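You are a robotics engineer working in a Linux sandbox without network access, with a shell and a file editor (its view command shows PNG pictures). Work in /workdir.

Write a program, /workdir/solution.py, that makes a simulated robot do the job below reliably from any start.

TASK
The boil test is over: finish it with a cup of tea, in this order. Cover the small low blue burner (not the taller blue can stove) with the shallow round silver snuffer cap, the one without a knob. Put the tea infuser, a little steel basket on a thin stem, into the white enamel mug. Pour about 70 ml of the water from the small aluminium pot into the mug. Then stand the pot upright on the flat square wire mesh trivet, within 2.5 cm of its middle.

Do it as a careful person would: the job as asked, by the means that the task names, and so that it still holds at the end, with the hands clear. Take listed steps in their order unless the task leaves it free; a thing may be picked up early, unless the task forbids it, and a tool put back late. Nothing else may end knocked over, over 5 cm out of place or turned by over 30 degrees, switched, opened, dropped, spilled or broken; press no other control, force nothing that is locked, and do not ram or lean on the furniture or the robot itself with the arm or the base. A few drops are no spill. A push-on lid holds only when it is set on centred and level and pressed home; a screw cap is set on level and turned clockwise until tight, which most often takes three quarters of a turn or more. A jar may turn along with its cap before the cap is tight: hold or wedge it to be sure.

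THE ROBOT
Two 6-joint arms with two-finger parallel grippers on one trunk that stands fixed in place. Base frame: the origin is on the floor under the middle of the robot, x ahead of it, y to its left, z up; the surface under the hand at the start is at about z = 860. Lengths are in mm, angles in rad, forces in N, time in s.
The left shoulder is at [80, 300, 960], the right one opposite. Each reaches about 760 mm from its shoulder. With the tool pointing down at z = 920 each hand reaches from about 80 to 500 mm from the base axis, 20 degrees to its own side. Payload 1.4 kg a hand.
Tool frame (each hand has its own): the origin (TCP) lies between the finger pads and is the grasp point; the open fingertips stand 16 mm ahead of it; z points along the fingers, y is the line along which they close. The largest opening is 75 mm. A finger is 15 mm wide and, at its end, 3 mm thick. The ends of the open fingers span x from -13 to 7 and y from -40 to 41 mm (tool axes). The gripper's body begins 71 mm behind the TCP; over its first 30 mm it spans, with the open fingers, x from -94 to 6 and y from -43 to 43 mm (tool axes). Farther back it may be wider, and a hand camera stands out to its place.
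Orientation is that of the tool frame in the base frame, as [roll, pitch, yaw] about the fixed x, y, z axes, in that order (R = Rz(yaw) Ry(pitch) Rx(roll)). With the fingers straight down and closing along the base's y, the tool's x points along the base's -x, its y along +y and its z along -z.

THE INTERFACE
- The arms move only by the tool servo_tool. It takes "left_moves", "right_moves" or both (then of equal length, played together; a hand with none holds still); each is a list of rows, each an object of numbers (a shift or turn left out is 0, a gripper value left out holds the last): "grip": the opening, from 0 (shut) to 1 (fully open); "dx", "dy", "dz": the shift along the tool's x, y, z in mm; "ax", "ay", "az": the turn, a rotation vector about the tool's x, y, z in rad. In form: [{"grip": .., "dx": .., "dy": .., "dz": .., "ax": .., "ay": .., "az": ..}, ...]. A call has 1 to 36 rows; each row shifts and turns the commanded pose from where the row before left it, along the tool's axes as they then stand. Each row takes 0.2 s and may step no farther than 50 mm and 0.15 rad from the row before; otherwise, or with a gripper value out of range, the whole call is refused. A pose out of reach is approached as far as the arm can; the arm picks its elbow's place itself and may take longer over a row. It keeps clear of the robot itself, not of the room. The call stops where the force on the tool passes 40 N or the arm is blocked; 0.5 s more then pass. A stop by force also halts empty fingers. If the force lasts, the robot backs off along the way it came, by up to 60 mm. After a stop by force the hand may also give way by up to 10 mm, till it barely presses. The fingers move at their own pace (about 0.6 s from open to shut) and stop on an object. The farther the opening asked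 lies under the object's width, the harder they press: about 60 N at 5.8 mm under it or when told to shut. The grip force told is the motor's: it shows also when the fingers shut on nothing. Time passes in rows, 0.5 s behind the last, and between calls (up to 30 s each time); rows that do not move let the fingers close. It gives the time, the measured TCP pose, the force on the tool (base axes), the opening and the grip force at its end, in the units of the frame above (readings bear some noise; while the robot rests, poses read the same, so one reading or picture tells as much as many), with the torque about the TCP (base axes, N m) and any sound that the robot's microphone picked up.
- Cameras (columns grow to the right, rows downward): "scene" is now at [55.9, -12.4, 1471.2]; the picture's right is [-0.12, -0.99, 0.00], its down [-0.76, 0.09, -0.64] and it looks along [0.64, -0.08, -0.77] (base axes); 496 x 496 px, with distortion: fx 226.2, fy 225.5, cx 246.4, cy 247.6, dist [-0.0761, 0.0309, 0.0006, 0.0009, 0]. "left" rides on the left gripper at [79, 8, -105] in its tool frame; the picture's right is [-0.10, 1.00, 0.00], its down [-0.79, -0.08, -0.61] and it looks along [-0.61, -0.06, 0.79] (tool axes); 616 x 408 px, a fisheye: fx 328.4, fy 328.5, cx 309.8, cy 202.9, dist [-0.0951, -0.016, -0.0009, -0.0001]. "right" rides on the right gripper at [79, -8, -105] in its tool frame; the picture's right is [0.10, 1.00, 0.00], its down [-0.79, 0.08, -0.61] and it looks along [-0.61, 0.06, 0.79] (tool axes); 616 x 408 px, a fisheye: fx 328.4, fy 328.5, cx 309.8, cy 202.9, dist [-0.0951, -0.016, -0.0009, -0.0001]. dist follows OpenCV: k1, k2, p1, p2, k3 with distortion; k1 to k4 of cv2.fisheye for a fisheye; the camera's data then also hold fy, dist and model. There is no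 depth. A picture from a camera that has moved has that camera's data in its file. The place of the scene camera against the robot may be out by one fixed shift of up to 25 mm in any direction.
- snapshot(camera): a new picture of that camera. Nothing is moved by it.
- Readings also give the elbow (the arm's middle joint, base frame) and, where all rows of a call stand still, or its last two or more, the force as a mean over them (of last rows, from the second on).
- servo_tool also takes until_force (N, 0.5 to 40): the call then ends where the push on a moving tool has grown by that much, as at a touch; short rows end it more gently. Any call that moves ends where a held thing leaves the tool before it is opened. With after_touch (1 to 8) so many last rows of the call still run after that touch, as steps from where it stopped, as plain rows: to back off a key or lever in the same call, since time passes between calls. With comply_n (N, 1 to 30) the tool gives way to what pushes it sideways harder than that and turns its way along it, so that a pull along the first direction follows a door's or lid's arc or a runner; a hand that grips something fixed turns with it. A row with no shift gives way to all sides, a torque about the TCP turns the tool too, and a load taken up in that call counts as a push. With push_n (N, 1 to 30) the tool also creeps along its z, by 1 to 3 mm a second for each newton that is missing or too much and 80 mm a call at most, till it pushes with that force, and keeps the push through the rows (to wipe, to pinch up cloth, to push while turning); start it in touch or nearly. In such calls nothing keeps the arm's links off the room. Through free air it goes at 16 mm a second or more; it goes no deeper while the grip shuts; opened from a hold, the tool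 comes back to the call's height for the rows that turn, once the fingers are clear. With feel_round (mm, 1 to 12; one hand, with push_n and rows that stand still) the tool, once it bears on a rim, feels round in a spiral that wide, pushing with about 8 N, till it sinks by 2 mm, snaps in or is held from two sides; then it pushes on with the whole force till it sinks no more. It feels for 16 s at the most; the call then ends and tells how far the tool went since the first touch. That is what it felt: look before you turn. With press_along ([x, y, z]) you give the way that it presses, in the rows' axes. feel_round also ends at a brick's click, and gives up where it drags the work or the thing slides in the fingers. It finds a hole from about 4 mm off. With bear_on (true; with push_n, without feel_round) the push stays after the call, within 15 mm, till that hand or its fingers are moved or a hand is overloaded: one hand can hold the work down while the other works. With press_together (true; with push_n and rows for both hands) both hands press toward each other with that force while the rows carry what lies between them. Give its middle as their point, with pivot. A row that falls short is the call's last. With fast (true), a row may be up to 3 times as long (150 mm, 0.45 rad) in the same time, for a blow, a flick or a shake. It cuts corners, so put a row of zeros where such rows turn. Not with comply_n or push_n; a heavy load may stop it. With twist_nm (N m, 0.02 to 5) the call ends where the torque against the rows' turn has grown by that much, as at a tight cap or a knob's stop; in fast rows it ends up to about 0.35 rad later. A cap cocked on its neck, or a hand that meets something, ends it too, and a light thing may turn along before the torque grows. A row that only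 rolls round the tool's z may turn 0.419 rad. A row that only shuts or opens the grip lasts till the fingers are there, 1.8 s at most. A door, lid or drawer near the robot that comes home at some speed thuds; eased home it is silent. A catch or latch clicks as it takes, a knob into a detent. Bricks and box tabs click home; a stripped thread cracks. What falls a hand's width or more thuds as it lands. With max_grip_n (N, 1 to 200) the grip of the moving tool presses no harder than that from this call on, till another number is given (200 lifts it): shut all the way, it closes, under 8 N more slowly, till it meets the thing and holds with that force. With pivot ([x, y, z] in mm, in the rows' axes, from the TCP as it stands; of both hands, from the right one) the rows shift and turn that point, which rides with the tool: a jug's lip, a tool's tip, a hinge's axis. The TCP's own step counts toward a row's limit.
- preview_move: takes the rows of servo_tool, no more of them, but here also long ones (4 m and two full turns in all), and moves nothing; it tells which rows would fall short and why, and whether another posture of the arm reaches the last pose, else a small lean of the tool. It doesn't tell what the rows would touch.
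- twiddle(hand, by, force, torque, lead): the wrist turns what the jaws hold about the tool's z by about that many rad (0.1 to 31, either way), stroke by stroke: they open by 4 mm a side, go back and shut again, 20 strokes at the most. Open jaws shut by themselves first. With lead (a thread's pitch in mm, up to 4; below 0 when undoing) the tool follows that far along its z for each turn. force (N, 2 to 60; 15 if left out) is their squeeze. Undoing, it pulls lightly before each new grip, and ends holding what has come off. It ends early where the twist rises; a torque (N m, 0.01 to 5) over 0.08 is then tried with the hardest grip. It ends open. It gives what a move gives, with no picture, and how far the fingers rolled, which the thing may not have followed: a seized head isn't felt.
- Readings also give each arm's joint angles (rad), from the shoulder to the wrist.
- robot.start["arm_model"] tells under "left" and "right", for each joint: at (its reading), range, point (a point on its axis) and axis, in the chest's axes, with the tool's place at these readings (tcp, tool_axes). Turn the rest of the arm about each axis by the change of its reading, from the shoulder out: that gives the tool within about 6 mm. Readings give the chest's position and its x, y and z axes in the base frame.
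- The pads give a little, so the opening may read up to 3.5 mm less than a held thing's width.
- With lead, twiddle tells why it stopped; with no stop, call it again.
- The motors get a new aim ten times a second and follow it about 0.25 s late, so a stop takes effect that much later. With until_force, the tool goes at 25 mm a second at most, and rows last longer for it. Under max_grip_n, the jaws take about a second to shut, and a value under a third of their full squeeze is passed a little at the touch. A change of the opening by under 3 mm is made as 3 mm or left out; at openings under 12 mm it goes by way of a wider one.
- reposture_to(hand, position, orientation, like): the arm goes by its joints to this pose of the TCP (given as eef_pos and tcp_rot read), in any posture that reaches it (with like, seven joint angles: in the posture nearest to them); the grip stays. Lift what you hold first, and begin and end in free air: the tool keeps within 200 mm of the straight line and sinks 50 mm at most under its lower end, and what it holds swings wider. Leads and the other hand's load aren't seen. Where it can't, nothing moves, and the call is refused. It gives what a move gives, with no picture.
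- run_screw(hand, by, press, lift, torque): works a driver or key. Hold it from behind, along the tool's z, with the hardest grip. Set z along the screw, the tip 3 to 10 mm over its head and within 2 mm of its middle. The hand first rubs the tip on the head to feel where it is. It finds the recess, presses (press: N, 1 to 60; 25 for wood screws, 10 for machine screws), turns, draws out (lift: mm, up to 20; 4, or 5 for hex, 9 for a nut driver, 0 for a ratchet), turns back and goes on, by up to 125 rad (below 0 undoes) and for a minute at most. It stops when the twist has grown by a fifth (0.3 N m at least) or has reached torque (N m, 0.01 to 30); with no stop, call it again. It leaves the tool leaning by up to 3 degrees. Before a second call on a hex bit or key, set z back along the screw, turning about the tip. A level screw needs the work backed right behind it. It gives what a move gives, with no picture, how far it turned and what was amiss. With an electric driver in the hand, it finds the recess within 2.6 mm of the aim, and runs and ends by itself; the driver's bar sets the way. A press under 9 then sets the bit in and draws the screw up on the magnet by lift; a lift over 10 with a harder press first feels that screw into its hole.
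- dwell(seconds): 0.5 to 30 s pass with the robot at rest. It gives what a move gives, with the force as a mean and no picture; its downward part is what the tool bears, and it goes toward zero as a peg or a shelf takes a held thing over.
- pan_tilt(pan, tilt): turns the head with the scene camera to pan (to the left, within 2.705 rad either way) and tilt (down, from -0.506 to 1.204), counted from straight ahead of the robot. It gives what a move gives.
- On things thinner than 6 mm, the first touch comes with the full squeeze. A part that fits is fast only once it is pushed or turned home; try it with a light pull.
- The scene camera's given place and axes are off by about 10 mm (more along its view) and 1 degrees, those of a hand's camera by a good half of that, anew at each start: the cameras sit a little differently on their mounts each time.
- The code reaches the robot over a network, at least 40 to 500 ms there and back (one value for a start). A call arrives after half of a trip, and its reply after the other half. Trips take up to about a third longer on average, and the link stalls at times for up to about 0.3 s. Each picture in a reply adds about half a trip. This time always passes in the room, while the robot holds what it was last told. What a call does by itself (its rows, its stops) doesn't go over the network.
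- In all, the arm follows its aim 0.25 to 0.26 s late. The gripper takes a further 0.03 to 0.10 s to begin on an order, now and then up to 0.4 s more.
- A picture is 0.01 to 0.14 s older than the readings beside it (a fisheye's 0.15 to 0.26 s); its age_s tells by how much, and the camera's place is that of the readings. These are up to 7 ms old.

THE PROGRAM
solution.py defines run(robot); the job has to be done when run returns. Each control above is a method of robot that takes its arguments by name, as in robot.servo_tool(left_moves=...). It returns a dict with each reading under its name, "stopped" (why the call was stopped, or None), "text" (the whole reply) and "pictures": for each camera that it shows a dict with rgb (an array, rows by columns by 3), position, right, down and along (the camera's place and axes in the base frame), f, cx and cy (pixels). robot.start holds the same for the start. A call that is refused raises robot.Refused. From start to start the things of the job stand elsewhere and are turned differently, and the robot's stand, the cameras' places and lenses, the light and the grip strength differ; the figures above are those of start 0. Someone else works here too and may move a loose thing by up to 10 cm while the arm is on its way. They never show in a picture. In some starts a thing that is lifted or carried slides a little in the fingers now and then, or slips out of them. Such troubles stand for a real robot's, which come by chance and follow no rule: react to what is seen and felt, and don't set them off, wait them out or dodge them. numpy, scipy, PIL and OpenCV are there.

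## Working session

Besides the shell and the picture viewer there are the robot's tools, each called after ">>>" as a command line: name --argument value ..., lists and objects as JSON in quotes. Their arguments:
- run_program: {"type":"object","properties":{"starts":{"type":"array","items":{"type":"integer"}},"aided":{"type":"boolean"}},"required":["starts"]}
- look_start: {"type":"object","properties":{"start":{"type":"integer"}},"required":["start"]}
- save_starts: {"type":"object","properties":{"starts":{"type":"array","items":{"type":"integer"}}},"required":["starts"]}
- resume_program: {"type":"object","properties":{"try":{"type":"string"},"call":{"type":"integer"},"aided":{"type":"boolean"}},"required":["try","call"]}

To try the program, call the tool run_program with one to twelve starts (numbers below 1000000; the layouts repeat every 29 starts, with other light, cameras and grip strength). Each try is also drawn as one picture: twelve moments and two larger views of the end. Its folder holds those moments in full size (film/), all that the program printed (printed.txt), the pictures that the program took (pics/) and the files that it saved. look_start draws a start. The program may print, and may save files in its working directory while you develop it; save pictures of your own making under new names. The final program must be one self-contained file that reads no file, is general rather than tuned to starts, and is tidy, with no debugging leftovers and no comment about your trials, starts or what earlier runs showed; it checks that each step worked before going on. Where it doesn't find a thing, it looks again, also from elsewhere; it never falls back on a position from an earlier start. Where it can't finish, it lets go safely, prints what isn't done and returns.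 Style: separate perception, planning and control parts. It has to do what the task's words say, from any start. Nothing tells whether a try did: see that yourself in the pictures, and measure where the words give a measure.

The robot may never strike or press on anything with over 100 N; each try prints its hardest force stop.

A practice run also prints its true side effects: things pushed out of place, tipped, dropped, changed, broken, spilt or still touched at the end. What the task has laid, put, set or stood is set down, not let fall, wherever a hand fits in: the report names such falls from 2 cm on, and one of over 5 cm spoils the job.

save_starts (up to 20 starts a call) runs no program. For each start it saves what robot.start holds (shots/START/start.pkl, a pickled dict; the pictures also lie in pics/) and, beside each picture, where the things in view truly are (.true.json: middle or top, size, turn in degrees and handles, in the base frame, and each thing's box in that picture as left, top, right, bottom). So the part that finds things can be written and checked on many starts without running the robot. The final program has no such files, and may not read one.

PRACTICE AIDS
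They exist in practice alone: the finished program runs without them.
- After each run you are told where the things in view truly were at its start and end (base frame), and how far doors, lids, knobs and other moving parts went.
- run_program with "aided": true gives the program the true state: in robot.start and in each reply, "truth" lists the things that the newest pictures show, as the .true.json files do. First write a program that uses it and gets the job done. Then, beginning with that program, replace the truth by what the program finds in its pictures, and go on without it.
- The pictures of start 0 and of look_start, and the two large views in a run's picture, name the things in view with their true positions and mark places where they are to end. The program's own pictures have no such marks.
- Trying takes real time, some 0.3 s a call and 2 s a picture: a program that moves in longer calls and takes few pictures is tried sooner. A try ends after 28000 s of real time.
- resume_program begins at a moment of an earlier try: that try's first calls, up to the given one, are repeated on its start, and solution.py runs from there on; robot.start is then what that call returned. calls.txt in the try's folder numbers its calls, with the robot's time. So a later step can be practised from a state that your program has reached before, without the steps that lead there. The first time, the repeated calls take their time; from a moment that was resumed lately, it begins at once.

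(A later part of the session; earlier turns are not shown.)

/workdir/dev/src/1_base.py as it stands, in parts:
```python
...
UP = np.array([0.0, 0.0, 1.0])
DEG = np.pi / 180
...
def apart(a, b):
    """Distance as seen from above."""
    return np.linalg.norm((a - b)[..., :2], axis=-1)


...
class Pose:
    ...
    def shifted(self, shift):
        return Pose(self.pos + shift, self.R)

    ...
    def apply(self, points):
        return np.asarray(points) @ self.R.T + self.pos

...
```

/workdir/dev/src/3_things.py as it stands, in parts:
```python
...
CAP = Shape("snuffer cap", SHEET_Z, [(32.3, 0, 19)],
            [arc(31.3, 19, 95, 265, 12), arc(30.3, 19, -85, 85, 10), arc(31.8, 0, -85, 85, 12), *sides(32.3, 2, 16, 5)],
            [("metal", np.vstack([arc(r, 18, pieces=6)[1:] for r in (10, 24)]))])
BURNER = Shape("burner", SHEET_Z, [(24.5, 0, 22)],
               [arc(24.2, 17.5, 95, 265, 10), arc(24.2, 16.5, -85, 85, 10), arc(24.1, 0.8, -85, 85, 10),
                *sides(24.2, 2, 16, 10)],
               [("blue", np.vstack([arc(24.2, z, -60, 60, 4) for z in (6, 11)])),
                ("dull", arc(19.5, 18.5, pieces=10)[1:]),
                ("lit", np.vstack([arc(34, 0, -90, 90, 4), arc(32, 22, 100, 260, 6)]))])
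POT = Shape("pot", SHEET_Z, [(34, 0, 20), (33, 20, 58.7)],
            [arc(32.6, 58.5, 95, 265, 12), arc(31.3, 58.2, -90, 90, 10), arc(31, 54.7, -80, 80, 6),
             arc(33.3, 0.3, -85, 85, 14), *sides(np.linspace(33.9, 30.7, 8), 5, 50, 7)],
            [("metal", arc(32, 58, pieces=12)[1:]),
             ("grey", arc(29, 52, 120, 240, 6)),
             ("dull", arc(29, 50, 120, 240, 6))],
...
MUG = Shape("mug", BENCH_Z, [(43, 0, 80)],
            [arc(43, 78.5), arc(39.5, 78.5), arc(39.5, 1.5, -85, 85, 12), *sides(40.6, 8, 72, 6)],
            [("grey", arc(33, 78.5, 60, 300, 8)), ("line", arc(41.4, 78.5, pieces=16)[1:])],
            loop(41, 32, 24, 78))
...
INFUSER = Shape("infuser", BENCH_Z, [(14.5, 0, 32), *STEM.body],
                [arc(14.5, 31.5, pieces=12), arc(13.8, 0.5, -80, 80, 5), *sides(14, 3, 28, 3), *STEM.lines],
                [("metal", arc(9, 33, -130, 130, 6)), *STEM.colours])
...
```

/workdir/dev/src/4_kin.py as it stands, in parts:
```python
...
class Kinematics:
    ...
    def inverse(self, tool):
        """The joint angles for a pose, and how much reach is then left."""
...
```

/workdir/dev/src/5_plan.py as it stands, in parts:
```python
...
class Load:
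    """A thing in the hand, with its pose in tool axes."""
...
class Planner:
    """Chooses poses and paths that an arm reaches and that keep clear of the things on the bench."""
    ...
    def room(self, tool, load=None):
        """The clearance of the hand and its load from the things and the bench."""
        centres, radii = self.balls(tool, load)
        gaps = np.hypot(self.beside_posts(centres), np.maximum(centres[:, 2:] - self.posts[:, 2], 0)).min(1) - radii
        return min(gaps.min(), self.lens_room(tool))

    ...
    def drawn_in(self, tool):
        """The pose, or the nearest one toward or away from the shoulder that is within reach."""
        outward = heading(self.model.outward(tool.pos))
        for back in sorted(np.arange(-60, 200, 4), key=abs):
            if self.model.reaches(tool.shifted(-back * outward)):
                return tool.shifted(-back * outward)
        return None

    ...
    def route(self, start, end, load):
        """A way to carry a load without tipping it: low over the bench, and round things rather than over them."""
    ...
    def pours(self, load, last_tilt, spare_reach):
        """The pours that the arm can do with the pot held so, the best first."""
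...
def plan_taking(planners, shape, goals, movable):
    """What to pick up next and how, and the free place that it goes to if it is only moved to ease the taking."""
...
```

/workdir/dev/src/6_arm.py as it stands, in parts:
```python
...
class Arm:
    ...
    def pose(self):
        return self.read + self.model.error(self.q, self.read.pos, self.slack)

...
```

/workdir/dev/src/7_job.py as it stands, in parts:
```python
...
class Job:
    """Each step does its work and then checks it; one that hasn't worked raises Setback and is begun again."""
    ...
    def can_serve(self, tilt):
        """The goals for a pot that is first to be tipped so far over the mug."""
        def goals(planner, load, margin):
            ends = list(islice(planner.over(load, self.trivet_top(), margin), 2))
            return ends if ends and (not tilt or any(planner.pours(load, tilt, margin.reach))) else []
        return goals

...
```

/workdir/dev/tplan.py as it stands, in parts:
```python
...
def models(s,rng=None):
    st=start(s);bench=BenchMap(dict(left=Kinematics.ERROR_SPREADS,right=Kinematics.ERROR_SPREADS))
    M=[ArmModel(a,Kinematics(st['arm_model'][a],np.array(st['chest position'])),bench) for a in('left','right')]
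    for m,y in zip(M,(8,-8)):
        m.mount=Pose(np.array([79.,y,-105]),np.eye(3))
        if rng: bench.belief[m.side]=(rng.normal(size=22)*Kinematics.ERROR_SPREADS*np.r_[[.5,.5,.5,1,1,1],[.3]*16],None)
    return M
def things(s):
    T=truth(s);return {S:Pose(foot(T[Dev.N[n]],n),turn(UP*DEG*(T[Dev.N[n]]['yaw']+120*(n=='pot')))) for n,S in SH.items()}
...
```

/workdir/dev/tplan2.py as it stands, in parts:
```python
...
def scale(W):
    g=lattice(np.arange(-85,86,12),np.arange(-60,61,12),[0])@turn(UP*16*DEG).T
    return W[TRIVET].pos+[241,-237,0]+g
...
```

View /workdir/view/b.png

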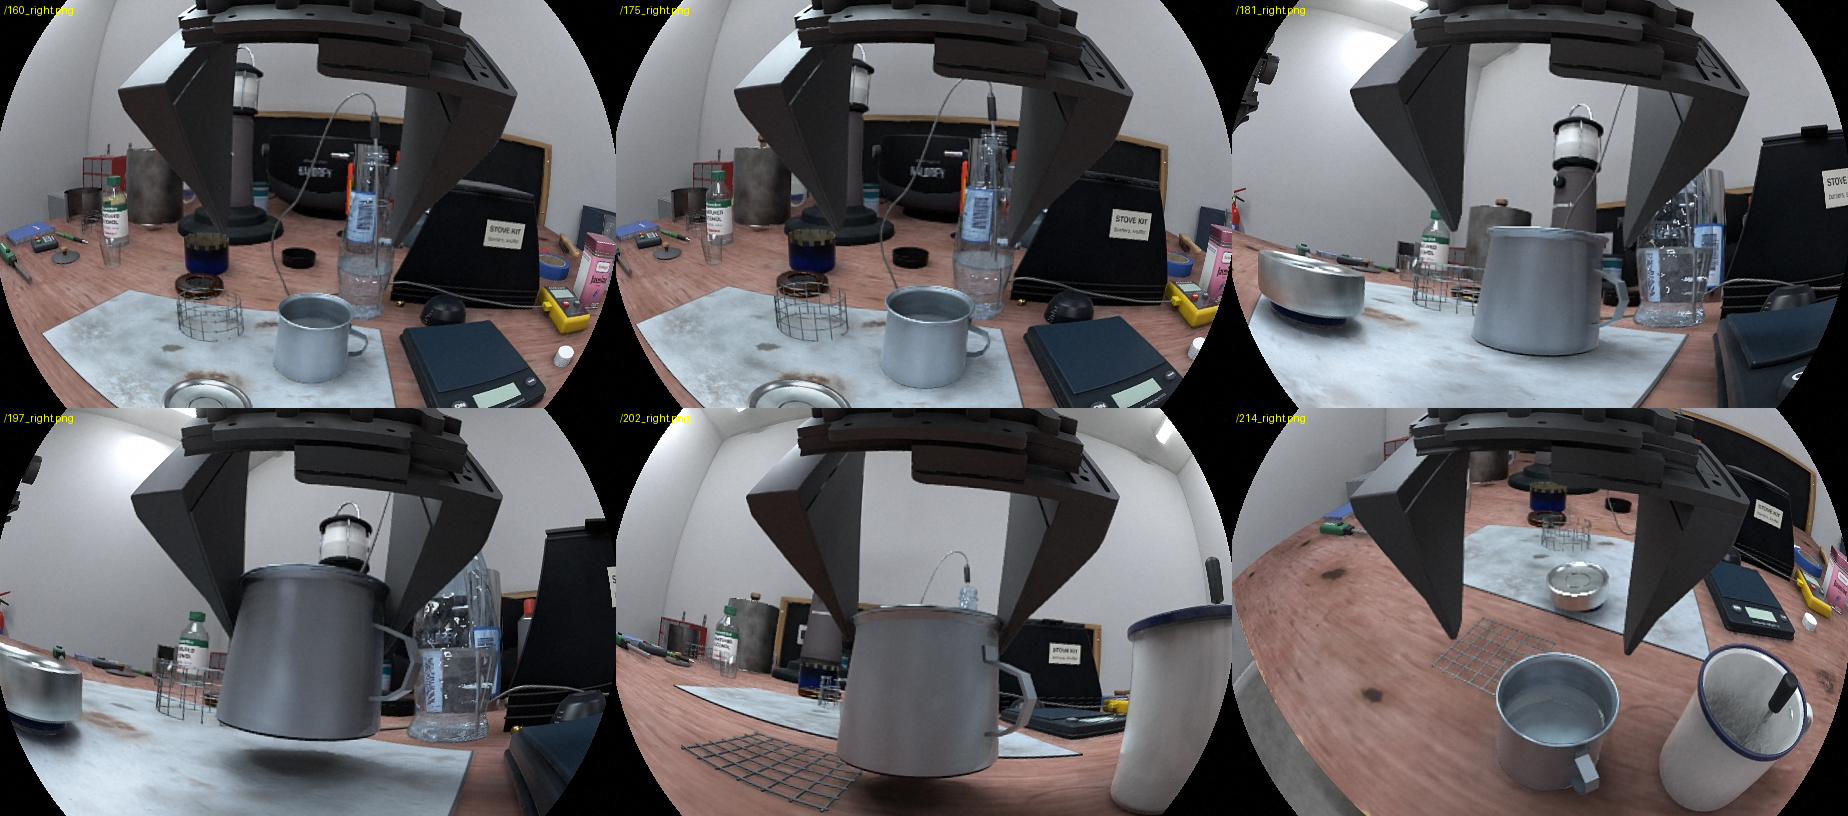

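```bash
cd /workdir; sed -n 160,172p runs/066_start231/calls.txt; sed -n 1,325p dev/src/5_plan.py
```

```text
160 332.7 s servo_tool
161 334.7 s servo_tool
162 336.7 s servo_tool
163 337.7 s servo_tool
164 337.9 s snapshot
165 346.1 s servo_tool
166 348.2 s servo_tool
167 349.2 s servo_tool
168 349.5 s snapshot
169 352.1 s servo_tool
170 356.0 s servo_tool
171 357.9 s servo_tool
172 359.9 s servo_tool
# ======================================================================================
# Planning: grasps, paths and the pour
# ======================================================================================

@dataclass(frozen=True)
class Load:
    """A thing in the hand, with its pose in tool axes."""

    shape: Shape
    pose: Pose

    def tool_for(self, thing):
        return thing @ self.pose.inverse()

    @property
    def held_at(self):
        """The height on the thing at which the TCP lies."""
        return self.pose.inverse().pos[2]

    @property
    def hand_yaw(self):
        """Which way the hand faces, in the thing's axes."""
        return bearing(np.cross(self.pose.R[1], UP))


@dataclass(frozen=True)
class Margin:
    room: float   # from the things round about
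    reach: float  # left to the arm, which gets unsteady when it is stretched out
    tip: int      # how many degrees a load may be tipped so that it gets farther


EASY = [Margin(24, 24, 0), Margin(13, 24, 0), Margin(24, 14, 0), Margin(13, 14, 0),
        Margin(13, 14, 4), Margin(13, 14, 8)]
TIGHT = [Margin(13, 9, 8), Margin(6, 14, 11), Margin(6, 9, 11)]
LEAST = Margin(3, ArmModel.SPARE_REACH, 11)


@lru_cache(maxsize=None)
def hand_balls(gap):
    """Balls (x, y, z, radius) in tool axes that cover the fingers, the gripper, the wrist and the camera."""
    finger = np.array([[1, 2, 11, 6], [-2, 3, 0, 8], [-6, 4, -16, 13],
                       [-4, 8, -38, 14], [-28, 5, -36, 14], [-4, 12, -62, 16]])
    body = [[x, y, -88, 25] for x in (-15, -45, -72) for y in (-25, 25)] + [[-44, 0, z, 40] for z in (-130, -170)]
    racks = [[-2, y, -68, 12] for y in (-30, -10, 10, 30)]
    camera = [[83, -7, -112, 14], [83, 7, -112, 14], [68, 0, -135, 12], [50, 0, -150, 12], [25, 0, -160, 12]]
    return np.vstack([(finger + [0, gap / 2, 0, 0]) * [1, side, 1, 1] for side in (-1, 1)] + [body, racks, camera])


@lru_cache(maxsize=None)
def thing_balls(shape):
    """Balls in the thing's own axes that cover its wall, its underside and its handle."""
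    wall = [(radius - 2, height) for radius, low, high in shape.body
            for height in np.linspace(low + 2, high - 2, int((high - low) / 8) + 1)]
    underside = [(radius, 2) for radius in np.arange(4, shape.radius - 6, 9)]
    rings = [[*(heading(angle) * radius + UP * height), 2]
             for radius, height in wall + underside
             for angle in np.linspace(0, 2 * np.pi, int((radius + 2) * 0.8), endpoint=False)]
    return np.array(rings + [[radius, 0, height, 5] for radius, height in shape.handle])


def posts(shape, pose):
    """Upright cylinders (x, y, top, radius) that cover a thing."""
    tipped = np.sqrt(max(1 - pose.z[2] ** 2, 0))
    body = [[*(pose.apply(UP * height) + UP * radius * tipped), radius]
            for radius, low, high in shape.body
            for height in np.linspace(high, low, 1 + int(tipped * (high - low) / 6))]
    return body + [[*pose.apply([radius, 0, height + 3]), 9] for radius, height in shape.handle[1:6:2]]


class Planner:
    """Chooses poses and paths that an arm reaches and that keep clear of the things on the bench."""

    CARRY_Z, TRAVEL_Z = BENCH_Z + 28, BENCH_Z + 125
    NEAREST_X = 400  # things are kept well back from the bench's front edge
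    AMPLE_ROOM, FAIR_ROOM, SCANT_ROOM = 24, 13, 5
    SWINGS = np.arange(-70, 71, 5) * DEG
    APPROACH = 42.0
    LENS = np.array([79.0, 0.0, -105.0])

    def __init__(self, model, things, ignore=()):
        self.model, self.things = model, things
        standing = [post for shape, pose in things.items() if shape not in ignore for post in posts(shape, pose)]
        self.posts = np.array(standing + [[0, 0, 0, 0]])

    def ignoring(self, *shapes):
        return Planner(self.model, self.things, shapes)

    def supposing(self, shape, foot):
        return Planner(self.model, {**self.things, shape: Pose(foot, self.things[shape].R)})

    @staticmethod
    def balls(tool, load=None, hand=True):
        parts = [(tool, hand_balls(OPENING))] if hand else []
        if load:
            parts.append((tool @ load.pose, thing_balls(load.shape)))
        centres = np.vstack([pose.apply(balls[:, :3]) for pose, balls in parts])
        return centres, np.hstack([balls[:, 3] for _, balls in parts])

    def beside_posts(self, centres):
        return np.maximum(apart(centres[:, None], self.posts[:, :3]) - self.posts[:, 3], 0)

    def lens_room(self, tool):
        """The camera's clearance from the bench, which counts for more as the bench is flat and well known."""
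        return 2.5 * (tool.apply(self.LENS)[2] - 14 - SHEET_Z)

    def room(self, tool, load=None):
        """The clearance of the hand and its load from the things and the bench."""
        centres, radii = self.balls(tool, load)
        gaps = np.hypot(self.beside_posts(centres), np.maximum(centres[:, 2:] - self.posts[:, 2], 0)).min(1) - radii
        return min(gaps.min(), self.lens_room(tool))

    def lift_for_room(self, tool, load, room):
        centres, radii = self.balls(tool, load)
        overlap = (radii[:, None] + room) ** 2 - self.beside_posts(centres) ** 2
        return np.where(overlap > 0, self.posts[:, 2] + np.sqrt(np.abs(overlap)) - centres[:, 2:], 0).max()

    def lowest(self, tool, load=None):
        centres, radii = self.balls(tool, load)
        return (centres[:, 2] - radii).min()

    def drawn_in(self, tool):
        """The pose, or the nearest one toward or away from the shoulder that is within reach."""
        outward = heading(self.model.outward(tool.pos))
        for back in sorted(np.arange(-60, 200, 4), key=abs):
            if self.model.reaches(tool.shifted(-back * outward)):
                return tool.shifted(-back * outward)
        return None

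    def way_up(self, tool, load=None):
        """Poses from this one upward, as far as the arm gets, till the hand and its load are over all the things."""
        rise = self.TRAVEL_Z - self.lowest(tool, load)
        way = [tool]
        for step in np.linspace(0, rise, int(np.ceil(max(rise, 0) / 20)) + 1)[1:]:
            way.append(self.drawn_in(tool.shifted(UP * step)) or way[-1])
        return way

    def skim(self, start, end, load, height, bow):
        """The risk and the poses of a bowed way on which the load keeps a height and hops over what it meets."""
        step, aside = end - start, heading(bearing(end.pos - start.pos) + np.pi / 2)
        count = int(np.hypot(apart(start.pos, end.pos), 2.2 * bow) / 14 + np.linalg.norm(step[3:]) / 0.2) + 2
        way = [(start + step * part).shifted(aside * bow * np.sin(np.pi * part)) for part in np.linspace(0, 1, count)]
        feet = np.array([tool.apply(load.pose.pos) for tool in way])
        way = [tool.shifted(UP * (height - foot[2])) for tool, foot in zip(way, feet)]
        over_clutter = self.model.bench.off_clutter(feet) < load.shape.radius + 20
        lifts = [self.lift_for_room(tool, load, self.AMPLE_ROOM) for tool in way]
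        lifts = maximum_filter1d(np.maximum(lifts, 22 * over_clutter), 3)
        over_things = self.beside_posts(feet).min(1) < load.shape.radius + 10
        astray = (feet[:, 0] < self.NEAREST_X) | (feet[:, 0] > feet[[0, -1], 0].max() + 10)
        risk = 25 + 20 * (lifts > 0) + lifts ** 2 / 25 + 200 * (astray | over_clutter | over_things)
        return risk.sum(), [tool.shifted(UP * lift) for tool, lift in zip(way, lifts)]

    def route(self, start, end, load):
        """A way to carry a load without tipping it: low over the bench, and round things rather than over them."""
        at_ends = min(self.room(start, load), self.room(end, load)) - 1
        bows = [bow for bow in (0, 40, -40, 80, -80, 130, -130) if abs(bow) <= 0.8 * apart(start.pos, end.pos)]
        for height in np.linspace(self.CARRY_Z, self.TRAVEL_Z, 3):
            ways = sorted((self.skim(start, end, load, height, bow) for bow in bows), key=lambda one: one[0])
            for room, (_, way) in product((self.FAIR_ROOM, self.SCANT_ROOM), ways[:4]):
                way = [self.drawn_in(tool) for last, goal in zip([start] + way, way + [end])
                       for tool in last.steps_to(goal, 15.5)]
                if all(tool and self.room(tool, load) >= min(room, at_ends) for tool in way):
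                    return way
        return None

    def high_route(self, start, end, load):
        return self.way_up(start, load)[1:] + self.way_up(end, load)[::-1]

    def swing(self, start, end):
        """A way for the empty hand over all the things; it goes by the joints, which keeps it within reach."""
        up, down, kin = self.way_up(start), self.way_up(end)[::-1], self.model.kin
        between = np.linspace(kin.inverse(up[-1])[0], kin.inverse(down[0])[0], 7)[1:-1]
        return up[1:] + [self.way_up(self.drawn_in(pose) or pose)[-1] for pose in map(kin.forward, between)] + down

    def viewpoint(self, place, radius, swing=0.0, roll=0.0, steepest=55 * DEG):
        """A pose from which the camera sees a place from close above; a rolled hand looks down more steeply."""
        yaw = self.model.outward(place) + swing
        choices = product(np.arange(170, 450, 20), np.arange(30 * DEG, steepest, 3 * DEG))
        for distance, elevation in sorted(choices, key=lambda choice: choice[0] - 8 * choice[1] / DEG):
            size = np.arctan(radius / distance)
            spot = unit(np.array([-np.tan(6 * DEG + size + 0.07 * abs(roll)),
                                  -np.tan(36 * DEG - size) * np.sin(roll), 1]))
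            ahead, aside, up = tool_axes(0, 0, roll) @ spot
            out = np.sqrt(np.cos(elevation) ** 2 - aside ** 2)
            lean = np.arctan2(out, np.sin(elevation)) - np.arctan2(ahead, -up)
            axes = tool_axes(yaw - np.arctan2(aside, out), lean, roll)
            tool = Pose(place - axes @ (distance * spot + self.model.mount.pos), axes)
            if self.model.reaches(tool) and self.lowest(tool) > BENCH_Z + 65 and self.room(tool) > self.AMPLE_ROOM:
                return tool
        return None

    def backed_off(self, tool):
        return self.drawn_in(tool.shifted(-self.APPROACH * tool.z))

    def approachable(self, tool, margin):
        """Whether the empty hand can come down to a pose and leave it again."""
        if not self.model.reaches(tool, margin.reach) or self.room(tool) < margin.room:
            return False
        back = self.backed_off(tool)
        if back is None:
            return False
        return all(self.room(pose) >= margin.room for pose in [tool + (back - tool) / 2] + self.way_up(back))

    def grasps(self, shape, holds):
        """All ways to take a thing, each with its cost."""
        thing, style = self.things[shape], GRASP_STYLES[shape]
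        outward = self.model.outward(thing.pos)
        for swing, lean, hold in product(self.SWINGS, np.arange(*style.leans, 2) * DEG, holds):
            axes = tool_axes(outward + swing, lean)
            cost = hold.cost + abs(lean / DEG - style.best_lean) + 0.25 * abs(swing) / DEG
            off_handle = np.arccos(min(abs(axes[:, 1] @ thing.R[:, 0]), 1)) / DEG
            if off_handle >= hold.off_handle:
                cost += max(1.45 * hold.off_handle - off_handle, 0)
                yield cost, Pose(thing.apply(hold.point) - axes @ hold.pad, axes)

    def standing(self, load, thing, margin):
        """The tool's pose that sets the load down so; at full stretch, tipped a little and just short of it."""
        hinge, descent = load.tool_for(thing).R[:, 1], UP * GRASP_STYLES[load.shape].descent
        tools = [load.tool_for(thing + np.r_[UP, -hinge * DEG] * tip) for tip in range(margin.tip + 1)]
        for tool, farther in zip(tools, tools[1:]):
            if self.model.reaches(tool.shifted(descent), 14) or self.lens_room(farther) < margin.room:
                return tool
        return tools[-1]

    def over(self, load, foot, margin):
        """The tool's poses from which the load can be lowered to stand at a place, the best first."""
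        facing_out = self.model.outward(foot) - load.hand_yaw
        beneath = [shape for shape, pose in self.things.items() if apart(pose.pos, foot) < 25]
        planner = self.ignoring(load.shape, *beneath)
        for swing in sorted(self.SWINGS, key=abs):
            tool = self.standing(load, Pose(foot, turn(UP * (facing_out + swing))), margin)
            above = tool.shifted(UP * GRASP_STYLES[load.shape].descent)
            if self.model.reaches(above, margin.reach) and planner.approachable(tool, margin):
                yield above

    def first_with_route(self, start, goals, load):
        return next((goal for goal in islice(goals, 6) if self.route(start, goal, load)), None)

    def free(self, shape, feet):
        """Those of the places on the bench where the thing would stand clear of everything."""
        gaps = [self.ignoring(shape).beside_posts(feet).min(1), apart(feet, self.things[TRIVET].pos) - 25,
                self.model.bench.off_clutter(feet)]
        return feet[(np.min(gaps, 0) > shape.radius + 30) & (feet[:, 0] >= self.NEAREST_X)]

    def free_places(self, shape):
        """Places nearer to the robot where the thing could stand for a while, the handiest first."""
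        here = self.things[shape].pos
        xs, ys = np.arange(self.NEAREST_X, max(here[0] - 50, 520), 20), np.arange(-160, 161, 20)
        feet = self.free(shape, lattice(xs, ys, [BENCH_Z]))
        room = np.minimum(self.ignoring(shape).beside_posts(feet).min(1), 110)
        cost = (0.2 * np.abs(feet[:, 1]) if shape is INFUSER else 0.5 * apart(feet, here)) - room
        return [foot for foot in feet[cost.argsort()] if apart(foot, here) > 45]

    def refuge(self, load, known):
        """A pose nearby in which the load can be stood, on the way back to one where it is known to fit."""
        here, span = self.things[load.shape].levelled(BENCH_Z), np.arange(-180, 181, 15)
        feet = self.free(load.shape, here.pos + lattice(span, span, [0]))
        feet = feet[apart(feet, here.pos) < apart(known.pos, here.pos) - 20]
        poses = (Pose(foot, here.R) for foot in feet[np.argsort(apart(feet, here.pos) + 0.5 * apart(feet, known.pos))])
        return next((pose for pose in poses if self.approachable(load.tool_for(pose), EASY[0])), known)

    def pours(self, load, last_tilt, spare_reach):
        """The pours that the arm can do with the pot held so, the best first."""
        mug, infuser = self.things[MUG].pos, self.things[INFUSER].apply(UP * 100)
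        hand_yaw, outward = load.hand_yaw, self.model.outward(mug)
        choices = []
        for swing, aside in product(self.SWINGS[::2], np.arange(-55, 56, 11) * DEG):
            pour = Pour(self, load, turn(UP * (outward + swing - hand_yaw)), heading(outward + swing + aside))
            off_handle = abs(wrap(hand_yaw + aside)) / DEG
            off_stream = min(apart(infuser, mug + pour.way * along) for along in (-25, -10, 5, 20))
            cost = (np.interp(off_handle, [25, 60], [100, 0]) + np.interp(off_stream, [5, 16], [50, 0])
                    + 0.2 * abs(swing) / DEG + 0.2 * abs(abs(aside) / DEG - 35))
            choices.append((cost, pour))
        for _, pour in sorted(choices, key=lambda choice: choice[0]):
            DEV.pour_cost = round(_)  #DEV
            if all(self.model.reaches(pour.tool(tilt), spare_reach) for tilt in np.linspace(last_tilt + 3 * DEG, 0, 6)):
                yield pour


@dataclass(frozen=True)
class Pour:
    """The pot tips toward a level direction, about its lip, low over the mug."""

    planner: Planner
    load: Load
    upright: np.ndarray
    way: np.ndarray

    STEP = 2.9 * DEG

    def tool(self, tilt, ahead=16.0):
        """The tool's pose at a tilt, with the lip so far past the mug's middle."""
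        tipping = turn(np.cross(UP, self.way) * tilt)
        lip = self.planner.things[MUG].pos + UP * MUG.height + self.way * ahead
        pot = Pose(lip - tipping @ (self.way * Water.LIP[0] + UP * Water.LIP[1]), tipping @ self.upright)
        tool = self.load.tool_for(pot)
        return tool.shifted(UP * self.planner.lift_for_room(tool, self.load, 10))

    def stroke(self, first, flowing, last):
        """A pose for each row. A slow stream would cling to the wall, so it is begun and cut off sharply."""
        tilts = np.linspace(flowing, last, int(np.clip((last - flowing) / self.STEP + 1.5, 2, 26)))[1:]
        forth = [((first + flowing) / 2, 15), (flowing, 9), *((tilt, 4) for tilt in tilts)]
        back = [(max(last - by * DEG, 0), ahead) for by, ahead in [(12, 9), (25, 26), (37, 44)] + [(45, 38)] * 6]
        return [self.tool(*where) for where in forth + back]


@dataclass(frozen=True)
class Hold:
    pad: tuple             # a point between the pads, in tool axes
    point: tuple           # the point of the thing that it goes to
    cost: float = 0
    off_handle: float = 0  # the least angle between the fingers' closing line and the thing's handle, in degrees


@dataclass(frozen=True)
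class GraspStyle:
    leans: tuple          # range of the hand's lean, in degrees
    best_lean: float
    force: float
    widths: tuple         # the openings at which the thing may be held
    descent: float        # how far it comes straight down to its goal
    holds: tuple
    far_holds: tuple = ()  # these reach farther, but serve only to bring the thing closer
```

```bash
cd /workdir/dev; ls -t | head -50 | tr '\n' ' '; echo; ls -t *.py | xargs grep -l "plan_taking\|choose_grasp" | head -3; f=$(ls -t *.py | xargs grep -l "plan_taking" | head -1); echo $f; cat $f; sed -n 325,420p src/5_plan.py; sed -n '/^class World/,$p' src/3_things.py
```

```text
old w7.py w13.py w12.py w10.py x11.py w11.py w9.py x10.py w8.py top.py px.sh weir.py w6.py w5.py wet.py ends2.py ends.py pics.py t38.py t37.py t36.py t35.py t32.py t34.py t33.py t31.py t30.py t29.py t22.py x9.py t28.py t27.py t26.py t25.py t24.py t23.py tplan2.py t20.py t21.py t19.py t18.py x8.py t16.py t17.py t15.py t14.py x7.py lib.py t13.py 
tplan2.py
t12.py
tplan.py
tplan2.py
from t8 import *
def scale(W):
    g=lattice(np.arange(-85,86,12),np.arange(-60,61,12),[0])@turn(UP*16*DEG).T
    return W[TRIVET].pos+[241,-237,0]+g
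def plan(M,W,S,goals,mov,im,first=None):
    o=[]
    for left in(2,1,0):
        try: taken,(p,t),foot=plan_taking([Planner(m,W) for m in M],S,goals,[*mov,S] if left else [])
        except Trouble: return o+['NONE']
        load=Load(taken,t.inverse()@W[taken]);o.append((f'shift {taken.name[:3]} {foot[:2].astype(int)} ' if foot is not None else '')+desc((p,t)))
        st=p.drawn_in(t.shifted(15*UP)) or t
        def draw(r):
            if r is None: o.append('NOROUTE');return
            for q in r:
                f=q.apply(load.pose.pos);h=np.clip((f[2]-888)/60,0,1);cv2.circle(im,px(f),2,(int(255*h),int(160*(1-h)),0),-1)
        if foot is None and first: e=first(p,load);draw(p.route(st,e,load));st=e
        g=goals if foot is None else goals_at(foot)
        e=next(filter(None,(p.first_with_route(st,g(p,load,mg),load) for mg in EASY+TIGHT+[LEAST])),None)
        draw(e and p.route(st,e,load))
        if foot is None: return o
        W[taken]=Pose(foot,W[taken].R)
px=lambda f:(int((330-f[1])*.42),int((860-f[0])*.42))
if __name__=='__main__':
  ims=[]
  for s in map(int,sys.argv[2:]):
    M=models(s);W=things(s);out=[];t0=time.time();M[0].bench.clutter=scale(W)
    if s==1: M[0].bench.belief=restore('034_start1',185)[0][0].bench.belief;W[POT]=W[POT].shifted([3,-2,0])
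    im=np.full((235,310,3),255,np.uint8);cv2.putText(im,str(s),(4,14),0,.5,(0,0,0))
    for S,p in W.items(): cv2.circle(im,px(p.pos),int(S.radius*.42),(0,0,255),1)
    for c in M[0].bench.clutter: cv2.circle(im,px(c),1,(0,0,0),-1)
    out+=plan(M,W,CAP,goals_at(W[BURNER].pos+8*UP),[INFUSER],im);W[CAP]=W[BURNER].shifted(8*UP);t1=time.time()
    out+=plan(M,W,INFUSER,goals_at(W[MUG].pos+[-14,0,4]),[],im);W[INFUSER]=W[MUG].shifted([-14,0,4]);t2=time.time()
    J=Job.__new__(Job);J.at=W
    out+=plan(M,W,POT,J.can_serve(80*DEG),[],im,lambda p,l:next(x for sp in(18,8) for x in p.pours(l,80*DEG,sp)).tool(0));out=[o for o in out[-2:] if "shift pot" in o]+[out[-1],str(DEV.pour_cost)]
    print(s,' | '.join(out).replace(', ',','),np.diff([t0,t1,t2,time.time()]).round().astype(int));ims.append(im)
  save(sys.argv[1],grid(ims,5))

GRASP_STYLES = {
    CAP: GraspStyle(leans=(20, 60), best_lean=38, force=20, widths=(63,), descent=28,
                    holds=(Hold((-1, 0, 7), (0, 0, 14.5)), Hold((-2, 0, 11), (0, 0, 14), 8)),
                    far_holds=(Hold((0, 0, 12), (0, 0, 19), 20),)),
    INFUSER: GraspStyle(leans=(14, 58), best_lean=28, force=25, widths=(10,), descent=88,
                        holds=(Hold((-1, 0, 6), (0, 0, 95)),)),
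    POT: GraspStyle(leans=(36, 76), best_lean=46, force=35, widths=(63, 8.5), descent=20,
                    holds=(Hold((-1, 0, 1), (0, 0, 35), 0, 33), Hold((-1, 0, 3), (0, 0, 43), 8, 33),
                           Hold((-2, 0, 7), (0, 0, 45), 16, 33)),
                    far_holds=(Hold((0, 0, 11), (0, 0, 59), 25), Hold((0, 0, 10), (44, 0, 36), 0, 65))),
}


def goals_at(foot):
    return lambda planner, load, margin: planner.over(load, foot, margin)


def choose_grasp(planners, shape, goals, margins, far=False):
    """The planner and pose of the roomiest and cheapest grasp with which the thing can be taken to one of its goals."""
    holds = GRASP_STYLES[shape].holds + GRASP_STYLES[shape].far_holds * far
    choices = [(cost, planner, tool) for planner in (one.ignoring(shape) for one in planners)
               for cost, tool in planner.grasps(shape, holds) if planner.model.kin.inverse(tool)[1] > -30]
    useless = set()
    for margin, (cost, planner, tool) in product(margins, sorted(choices, key=lambda choice: choice[0])):
        load = Load(shape, tool.inverse() @ planner.things[shape])
        hold = (margin, planner, *load.pose.pos.round(1))
        if hold not in useless and planner.approachable(tool, margin):
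            ends = list(islice(goals(planner, load, margin), 2))
            if not ends:
                useless.add(hold)
            elif planner.first_with_route(tool, ends, load):
                DEV.plan = (margin.room, margin.reach, round(cost))  #DEV
                return planner, tool
    return None


def plan_taking(planners, shape, goals, movable):
    """What to pick up next and how, and the free place that it goes to if it is only moved to ease the taking."""
    for margins in (EASY, EASY + TIGHT):
        choice = choose_grasp(planners, shape, goals, margins)
        if choice:
            return shape, choice, None
        for moved in movable:
            for foot in planners[0].free_places(moved)[:20:4]:
                if choose_grasp([planner.supposing(moved, foot) for planner in planners], shape, goals, margins[-1:]):
                    choice = choose_grasp(planners, moved, goals_at(foot), margins, far=True)
                    if choice:
                        return moved, choice, foot
    raise Trouble(f"the {shape.name} can't be taken to its place")


class World:
    """Where the things were last seen."""

    FAINT, SEEN, SURE = 0.22, 0.3, 0.45

    def __init__(self):
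        self.at, self.joined, self.doubtful = {}, {}, set()

    def join(self, inner, outer):
        """From now on the inner thing goes wherever the outer one is seen."""
        self.joined[inner] = outer

    def loose(self):
        return [shape for shape in self.at if shape not in self.joined]

    def move(self, shape, pose):
        for inner, outer in self.joined.items():
            if outer is shape:
                self.at[inner] = self.at[inner].shifted((pose.pos - self.at[shape].pos) * [1, 1, 0])
        self.at[shape] = pose

    def in_sight(self, shape, view):
        return shape.in_sight(self.unhidden(view, shape), self.at[shape])

    def unhidden(self, view, shape):
        """The view without what stands in front of the thing."""
        def distance(one):
            return np.linalg.norm(self.at[one].apply(UP * one.height) - view.pose.pos)

        nearer = [other for other, pose in self.at.items()
                  if distance(other) < distance(shape) and (pose.pos - view.pose.pos) @ view.pose.z > 0]
        outlines = [outline for other in nearer for outline in other.outlines(view, self.at[other])]
        return view.without(*outlines, margin=1)

    def search(self, shape, views):
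        """Looks for the thing all over the bench."""
        fit, pose = shape.find(views, np.array([560, 0, shape.floor]), 460)
        print(f"  search {shape.name} {fit:.2f}", pose.pos)  #DEV
        if fit > self.FAINT:
            self.move(shape, shape.with_handle(views, pose) if shape.handle else pose)
        return fit > self.FAINT

    def track(self, shape, view, sight=0.6, near=300):
        """Looks for the thing at its place, and round about if it should show there but doesn't; tells if it shows.

        A small change of place is believed only if it is seen from above and from near enough.
        """
        last = self.at[shape]
        centre = last.pos
        view = self.unhidden(view, shape)
        if shape.in_sight(view, last) < sight:
            return False
        fit, pose = shape.find([view], centre, 14)
        note = f"{fit:.2f}"  #DEV
        if fit < self.SURE:
            other_fit, other = shape.find([view], centre, 126)
            note += f" sight {shape.in_sight(view, last):.1f} wide {other_fit:.2f}"  #DEV
            if other_fit > max(self.SURE, 1.6 * fit) and shape.in_sight(view, other) > sight + 0.1:
                fit, pose = other_fit, other
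        DEV.tracks.append(f"{shape.name[:3]} {note} {(pose.pos - centre)[:2].round().astype(int)}")  #DEV
        shift, ray = pose.pos - centre, unit(view.pose.pos - centre)
        moved = np.linalg.norm(np.cross(shift, ray)) > 10 or np.linalg.norm(shift) > 25
        from_above = ray[2] > 0.45 and apart(view.pose.pos, centre) < near
        if fit < self.SEEN or moved:
            self.doubtful.add(shape)
        if fit > self.SEEN and (moved and fit > self.SURE or from_above):
            self.move(shape, Pose(pose.pos, pose.R if shape is TRIVET else last.R))
        return fit > self.SEEN
```

```bash
cd /workdir/dev; cat t8.py lib.py | head -70; python3 -c "print(231%29)"; ls ../shots | tr '\n' ' '
```

```text
from t7 import *
def state(run,call):
    S=pickle.load(open(glob.glob(f'/workdir/runs/{run}')[0]+'/states.pkl','rb'));d=S[call];M,W=restore(run,call);m=M[d['side']=='right']
    l=d['arms'][d['side']][2];P=lambda p:Pose(np.array(p[0]),np.array(p[1]));load=l and Load(BY[l[0]],P(l[1]))
    return m,W,load
if __name__=='__main__':
  for run in('031_start9','031_start8','031_start20','028_start4','028_start47'):
    S=pickle.load(open(glob.glob(f'/workdir/runs/{run}')[0]+'/states.pkl','rb'))
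    for l in pickle.load(open(f'../runs/{run}/lag.pkl','rb')):
        if l[4] and len(l[1])>10:
            m,W,load=state(run,l[5]-1);F=[]
            for q in l[1]: rd=m.kin.forward(q);F.append(((rd+m.error(q,rd.pos))@load.pose).pos)
            F=np.array(F)
            if np.linalg.norm(F[-1]-F[0])>40: print(run[9:],l[5],load.shape.name[:3],F[0,:2].round(),F[-1,:2].round(),(F[::3,2]-860).round().astype(int),round(F[-1,2]-860))
import glob,os,sys,json,pickle,time
os.environ['OMP_NUM_THREADS']='1';os.environ['OPENBLAS_NUM_THREADS']='1'
for _f in ['/workdir/dev/src/1_base.py','/workdir/dev/src/devtools.py']+sorted(glob.glob('/workdir/dev/src/[2-9]*.py')):
    exec(compile(open(_f).read(),_f,'exec'))
from cam import save,grid,start,truth
def views(run,pick=None):
    out=[];B=BenchMap({})
    for i,d in enumerate(pickle.load(open(sorted(glob.glob(f'/workdir/runs/{run}'))[0]+'/views.pkl','rb'))):
        if pick and not pick(i,d) and d['camera'] in B.wood: continue
        v=View.__new__(View);v.__dict__.update(d);v.i=i
        v.photo=Photo(cv2.imdecode(d['rgb'],1));v.clear=np.unpackbits(d['clear']).reshape(v.rgb.shape[:2]).astype(np.float32)
        for k in('pose','read','mount','tool','held'):
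            if d.get(k):setattr(v,k,Pose(*d[k]))
        B.balance(v)
        if not pick or pick(i,d): out.append(v)
    return out
def show(v,s=1):
    im=v.rgb.astype(np.uint8)
    im=im[::-1,::-1] if v.fisheye else cv2.resize(im[140:340,100:400],(616,408),interpolation=cv2.INTER_CUBIC)
    im=cv2.resize(im,None,fx=s,fy=s,interpolation=cv2.INTER_AREA)
    cv2.putText(im,f'{v.i} {v.tag}',(4,14),0,.5,(0,255,0));return im
def crop(v,P,mm,size=300,lines=(),label=None,gamma=1):
    u=v.project(np.asarray(P,float));half=mm*v.focal[0]/np.linalg.norm(P-v.pose.pos);sg=-1 if v.fisheye else 1
    t=np.linspace(-half,half,size)*sg;g=(np.stack(np.meshgrid(t,t),-1)+u).astype(np.float32)
    im=cv2.remap((255*(v.rgb/255)**gamma).astype(np.uint8),g,None,cv2.INTER_CUBIC)
    for l in lines:
        for p in ((v.project(np.asarray(l,float)).reshape(-1,2)-u)*sg/half+1)*(size-1)/2: cv2.circle(im,(int(p[0]*8),int(p[1]*8)),7,(0,255,0),-1,cv2.LINE_AA,3)
    cv2.putText(im,label or f'{getattr(v,"i","")}',(4,14),0,.45,(255,255,0));return im
SH=dict(cap=CAP,burner=BURNER,pot=POT,mug=MUG,infuser=INFUSER,trivet=TRIVET)
def foot(t,n):
    c=np.array([*t['centre'][:2],SH[n].floor if n in SH else 860.])
    if n=='mug':c-=16*heading(t['yaw']*DEG)
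    if n=='pot':c-=5*heading((t['yaw']+90)*DEG)
    return c
def over(v,S,p,size=300,mm=None,label=None,gamma=.8):
    return crop(v,p.apply(UP*S.height/2),mm or max(S.radius*1.45,S.height*.62),size,[facing(l,v,p.pos[None],p.z) for l in S.lines],label,gamma)
BY={S.name:S for S in SH.values()}
def upright(v,P,mm,size=320,lines=(),label='',stretch=True):
    f=unit(P-v.pose.pos);r=unit(np.cross(f,UP));d=np.cross(f,r);t=np.linspace(-mm,mm,size)
    G=P+t[None,:,None]*r+t[:,None,None]*d
    im=cv2.remap(v.rgb,v.project(G).astype(np.float32),None,cv2.INTER_CUBIC)
    if stretch: c=im[size//4:-size//4,size//4:-size//4];lo,hi=np.percentile(c,[.5,99.5]);im=(im-lo)/(hi-lo)*215+20
    im=np.clip(im,0,255).astype(np.uint8)
    for l in lines:
        q=np.asarray(l).reshape(-1,3)-v.pose.pos;q=q/(q@f)[:,None]*np.linalg.norm(P-v.pose.pos)
        for x,y in zip(q@r,q@d): cv2.circle(im,(int((x/mm+1)*(size-1)*4),int((y/mm+1)*(size-1)*4)),6,(0,255,0),-1,cv2.LINE_AA,3)
    cv2.putText(im,label,(4,14),0,.45,(255,255,0));return im
BY[STEM.name]=STEM
28
0 1 10 11 12 13 14 15 16 17 18 19 2 20 21 22 23 24 25 26 27 28 29 3 30 31 32 33 34 35 36 37 38 39 4 5 6 7 8 9 
```

```bash
cd /workdir/dev; grep -n "def models\|def things\|def restore" -A9 t*.py | grep -v "^--" | cut -c1-220 | head -40; cat > y1.py <<'E'
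from tplan2 import *
s=28
M=models(s);m=M[1];W=things(s);m.bench.clutter=scale(W)
W[CAP]=W[BURNER].shifted(8*UP);W[INFUSER]=W[MUG].shifted([-14,0,4])
for S,p in W.items(): print(S.name,p.pos)
def tool(n):
    d=json.load(open(f'/workdir/runs/066_start231/pics/{n}_right.json'))
    c=Pose(np.array(d['position']),np.array([d['right'],d['down'],d['along']]).T)
    mount=Pose(np.array([79.,-8,-105]),np.array([[.1,1,0],[-.79,.08,-.61],[-.61,.06,.79]]).T)
    t=c@mount.inverse();return Pose(t.pos,Rotation.from_matrix(t.R).as_matrix())
a,b=tool(197),tool(202);print(a.pos,a.z,b.pos,b.z)
J=Job.__new__(Job);J.at=W
taken,(p,t),foot_=plan_taking([Planner(m,W) for m in M],POT,J.can_serve(80*DEG),[POT]);print(foot_,t.pos,t.z,DEV.plan)
load=Load(POT,t.inverse()@W[POT]);st=p.drawn_in(t.shifted(15*UP)) or t
e=next(x for sp in(18,8) for x in p.pours(load,80*DEG,sp)).tool(0)
r=p.route(st,e,load)
for q in r: print(q.apply(load.pose.pos).round(),round(p.room(q,load),1),round(apart(q.apply(load.pose.pos),W[CAP].pos)-CAP.radius-POT.radius))
E
python3 y1.py
```

```text
t7.py:2:def restore(run,call=None):
t7.py-3-    S=pickle.load(open(glob.glob(f'/workdir/runs/{run}')[0]+'/states.pkl','rb'));d=S[call or max(S)]
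t7.py-4-    s=int(run.split('start')[1]);M=models(s%29)
t7.py-5-    M[0].bench.belief={k:(np.array(b),None) for k,b in d['belief'].items()}
t7.py-6-    return M,{BY[k]:Pose(np.array(p[0]),np.array(p[1])) for k,p in d['at'].items()}
t7.py-7-if __name__=='__main__':
t7.py-8-  M,W=restore('028_start20',112);k=M[0].kin
t7.py-9-  print({S.name:p.pos for S,p in W.items()})
t7.py-10-  P=Planner(M[0],W,[CAP,BURNER])
t7.py-11-  for pad,h in [([-2,0,11],14),([0,0,13],18)]:
tplan.py:2:def models(s,rng=None):
tplan.py-3-    st=start(s);bench=BenchMap(dict(left=Kinematics.ERROR_SPREADS,right=Kinematics.ERROR_SPREADS))
tplan.py-4-    M=[ArmModel(a,Kinematics(st['arm_model'][a],np.array(st['chest position'])),bench) for a in('left','right')]
tplan.py-5-    for m,y in zip(M,(8,-8)):
tplan.py-6-        m.mount=Pose(np.array([79.,y,-105]),np.eye(3))
tplan.py-7-        if rng: bench.belief[m.side]=(rng.normal(size=22)*Kinematics.ERROR_SPREADS*np.r_[[.5,.5,.5,1,1,1],[.3]*16],None)
tplan.py-8-    return M
tplan.py:9:def things(s):
tplan.py-10-    T=truth(s);return {S:Pose(foot(T[Dev.N[n]],n),turn(UP*DEG*(T[Dev.N[n]]['yaw']+120*(n=='pot')))) for n,S in SH.items()}
tplan.py-11-def desc(r):
tplan.py-12-    if not r:return 'NONE'
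tplan.py-13-    p,t=r;return f"{p.model.side[0]} l{np.arccos(-t.z[2])/DEG:.0f} s{wrap(bearing(t.z)-p.model.outward(t.pos))/DEG:.0f} {DEV.plan}"
tplan.py-14-if __name__=='__main__':
tplan.py-15-  for s in range(int(sys.argv[1]),29,2):
tplan.py-16-    M=models(s);W=things(s);out=[];t0=time.time()
tplan.py-17-    P=lambda:[Planner(m,W) for m in M]
tplan.py-18-    out.append(desc(choose_grasp(P(),CAP,lambda p,l,r:p.over(l,W[BURNER].pos+8*UP,r))));W[CAP]=W[BURNER].shifted(8*UP);t1=time.time()
snuffer cap [ 610.  -105.   869.5]
burner [ 610.  -105.   861.5]
pot [ 729.27 -145.54  861.5 ]
mug [ 460.22 -264.24  860.  ]
infuser [ 446.22 -264.24  864.  ]
trivet [495. -70. 860.]
[ 725.2  -149.23  930.96] [ 0.67  0.61 -0.43] [ 485.87 -131.01  944.26] [ 0.9   0.01 -0.44]
None [ 723.62 -149.96  907.77] [ 0.71  0.55 -0.44] (13, 24, 53)
[ 729. -146.  888.] 59.9 60
[ 717. -151.  888.] 50.9 51
[ 706. -157.  888.] 42.7 43
[ 694. -163.  888.] 35.9 36
[ 682. -169.  888.] 30.0 30
[ 679. -170.  901.] 31.8 29
[ 676. -172.  913.] 35.3 28
[ 673. -173.  926.] 35.6 27
[ 670. -175.  938.] 35.7 26
[ 664. -178.  945.] 33.0 24
[ 658. -180.  951.] 32.1 23
[ 647. -186.  956.] 28.3 23
[ 635. -192.  957.] 24.7 24
[ 623. -198.  961.] 27.5 28
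[ 617. -201.  968.] 32.1 30
[ 611. -204.  976.] 31.3 32
[ 599. -210.  981.] 27.6 39
[ 588. -215.  981.] 24.0 46
[ 576. -221.  981.] 24.0 55
[ 564. -227.  981.] 27.6 64
[ 552. -233.  976.] 31.3 74
[ 546. -236.  970.] 32.8 79
[ 540. -239.  964.] 25.5 85
[ 528. -245.  964.] 24.0 95
[ 523. -247.  972.] 32.0 101
[ 517. -250.  980.] 35.4 106
[ 511. -253.  986.] 32.3 112
[ 505. -256.  991.] 30.9 118
[ 493. -262.  993.] 25.8 130
[ 481. -268.  993.] 24.0 141
[ 469. -274.  993.] 24.0 153
[ 458. -280.  993.] 24.0 165
[ 458. -280.  979.] 10.0 165
```

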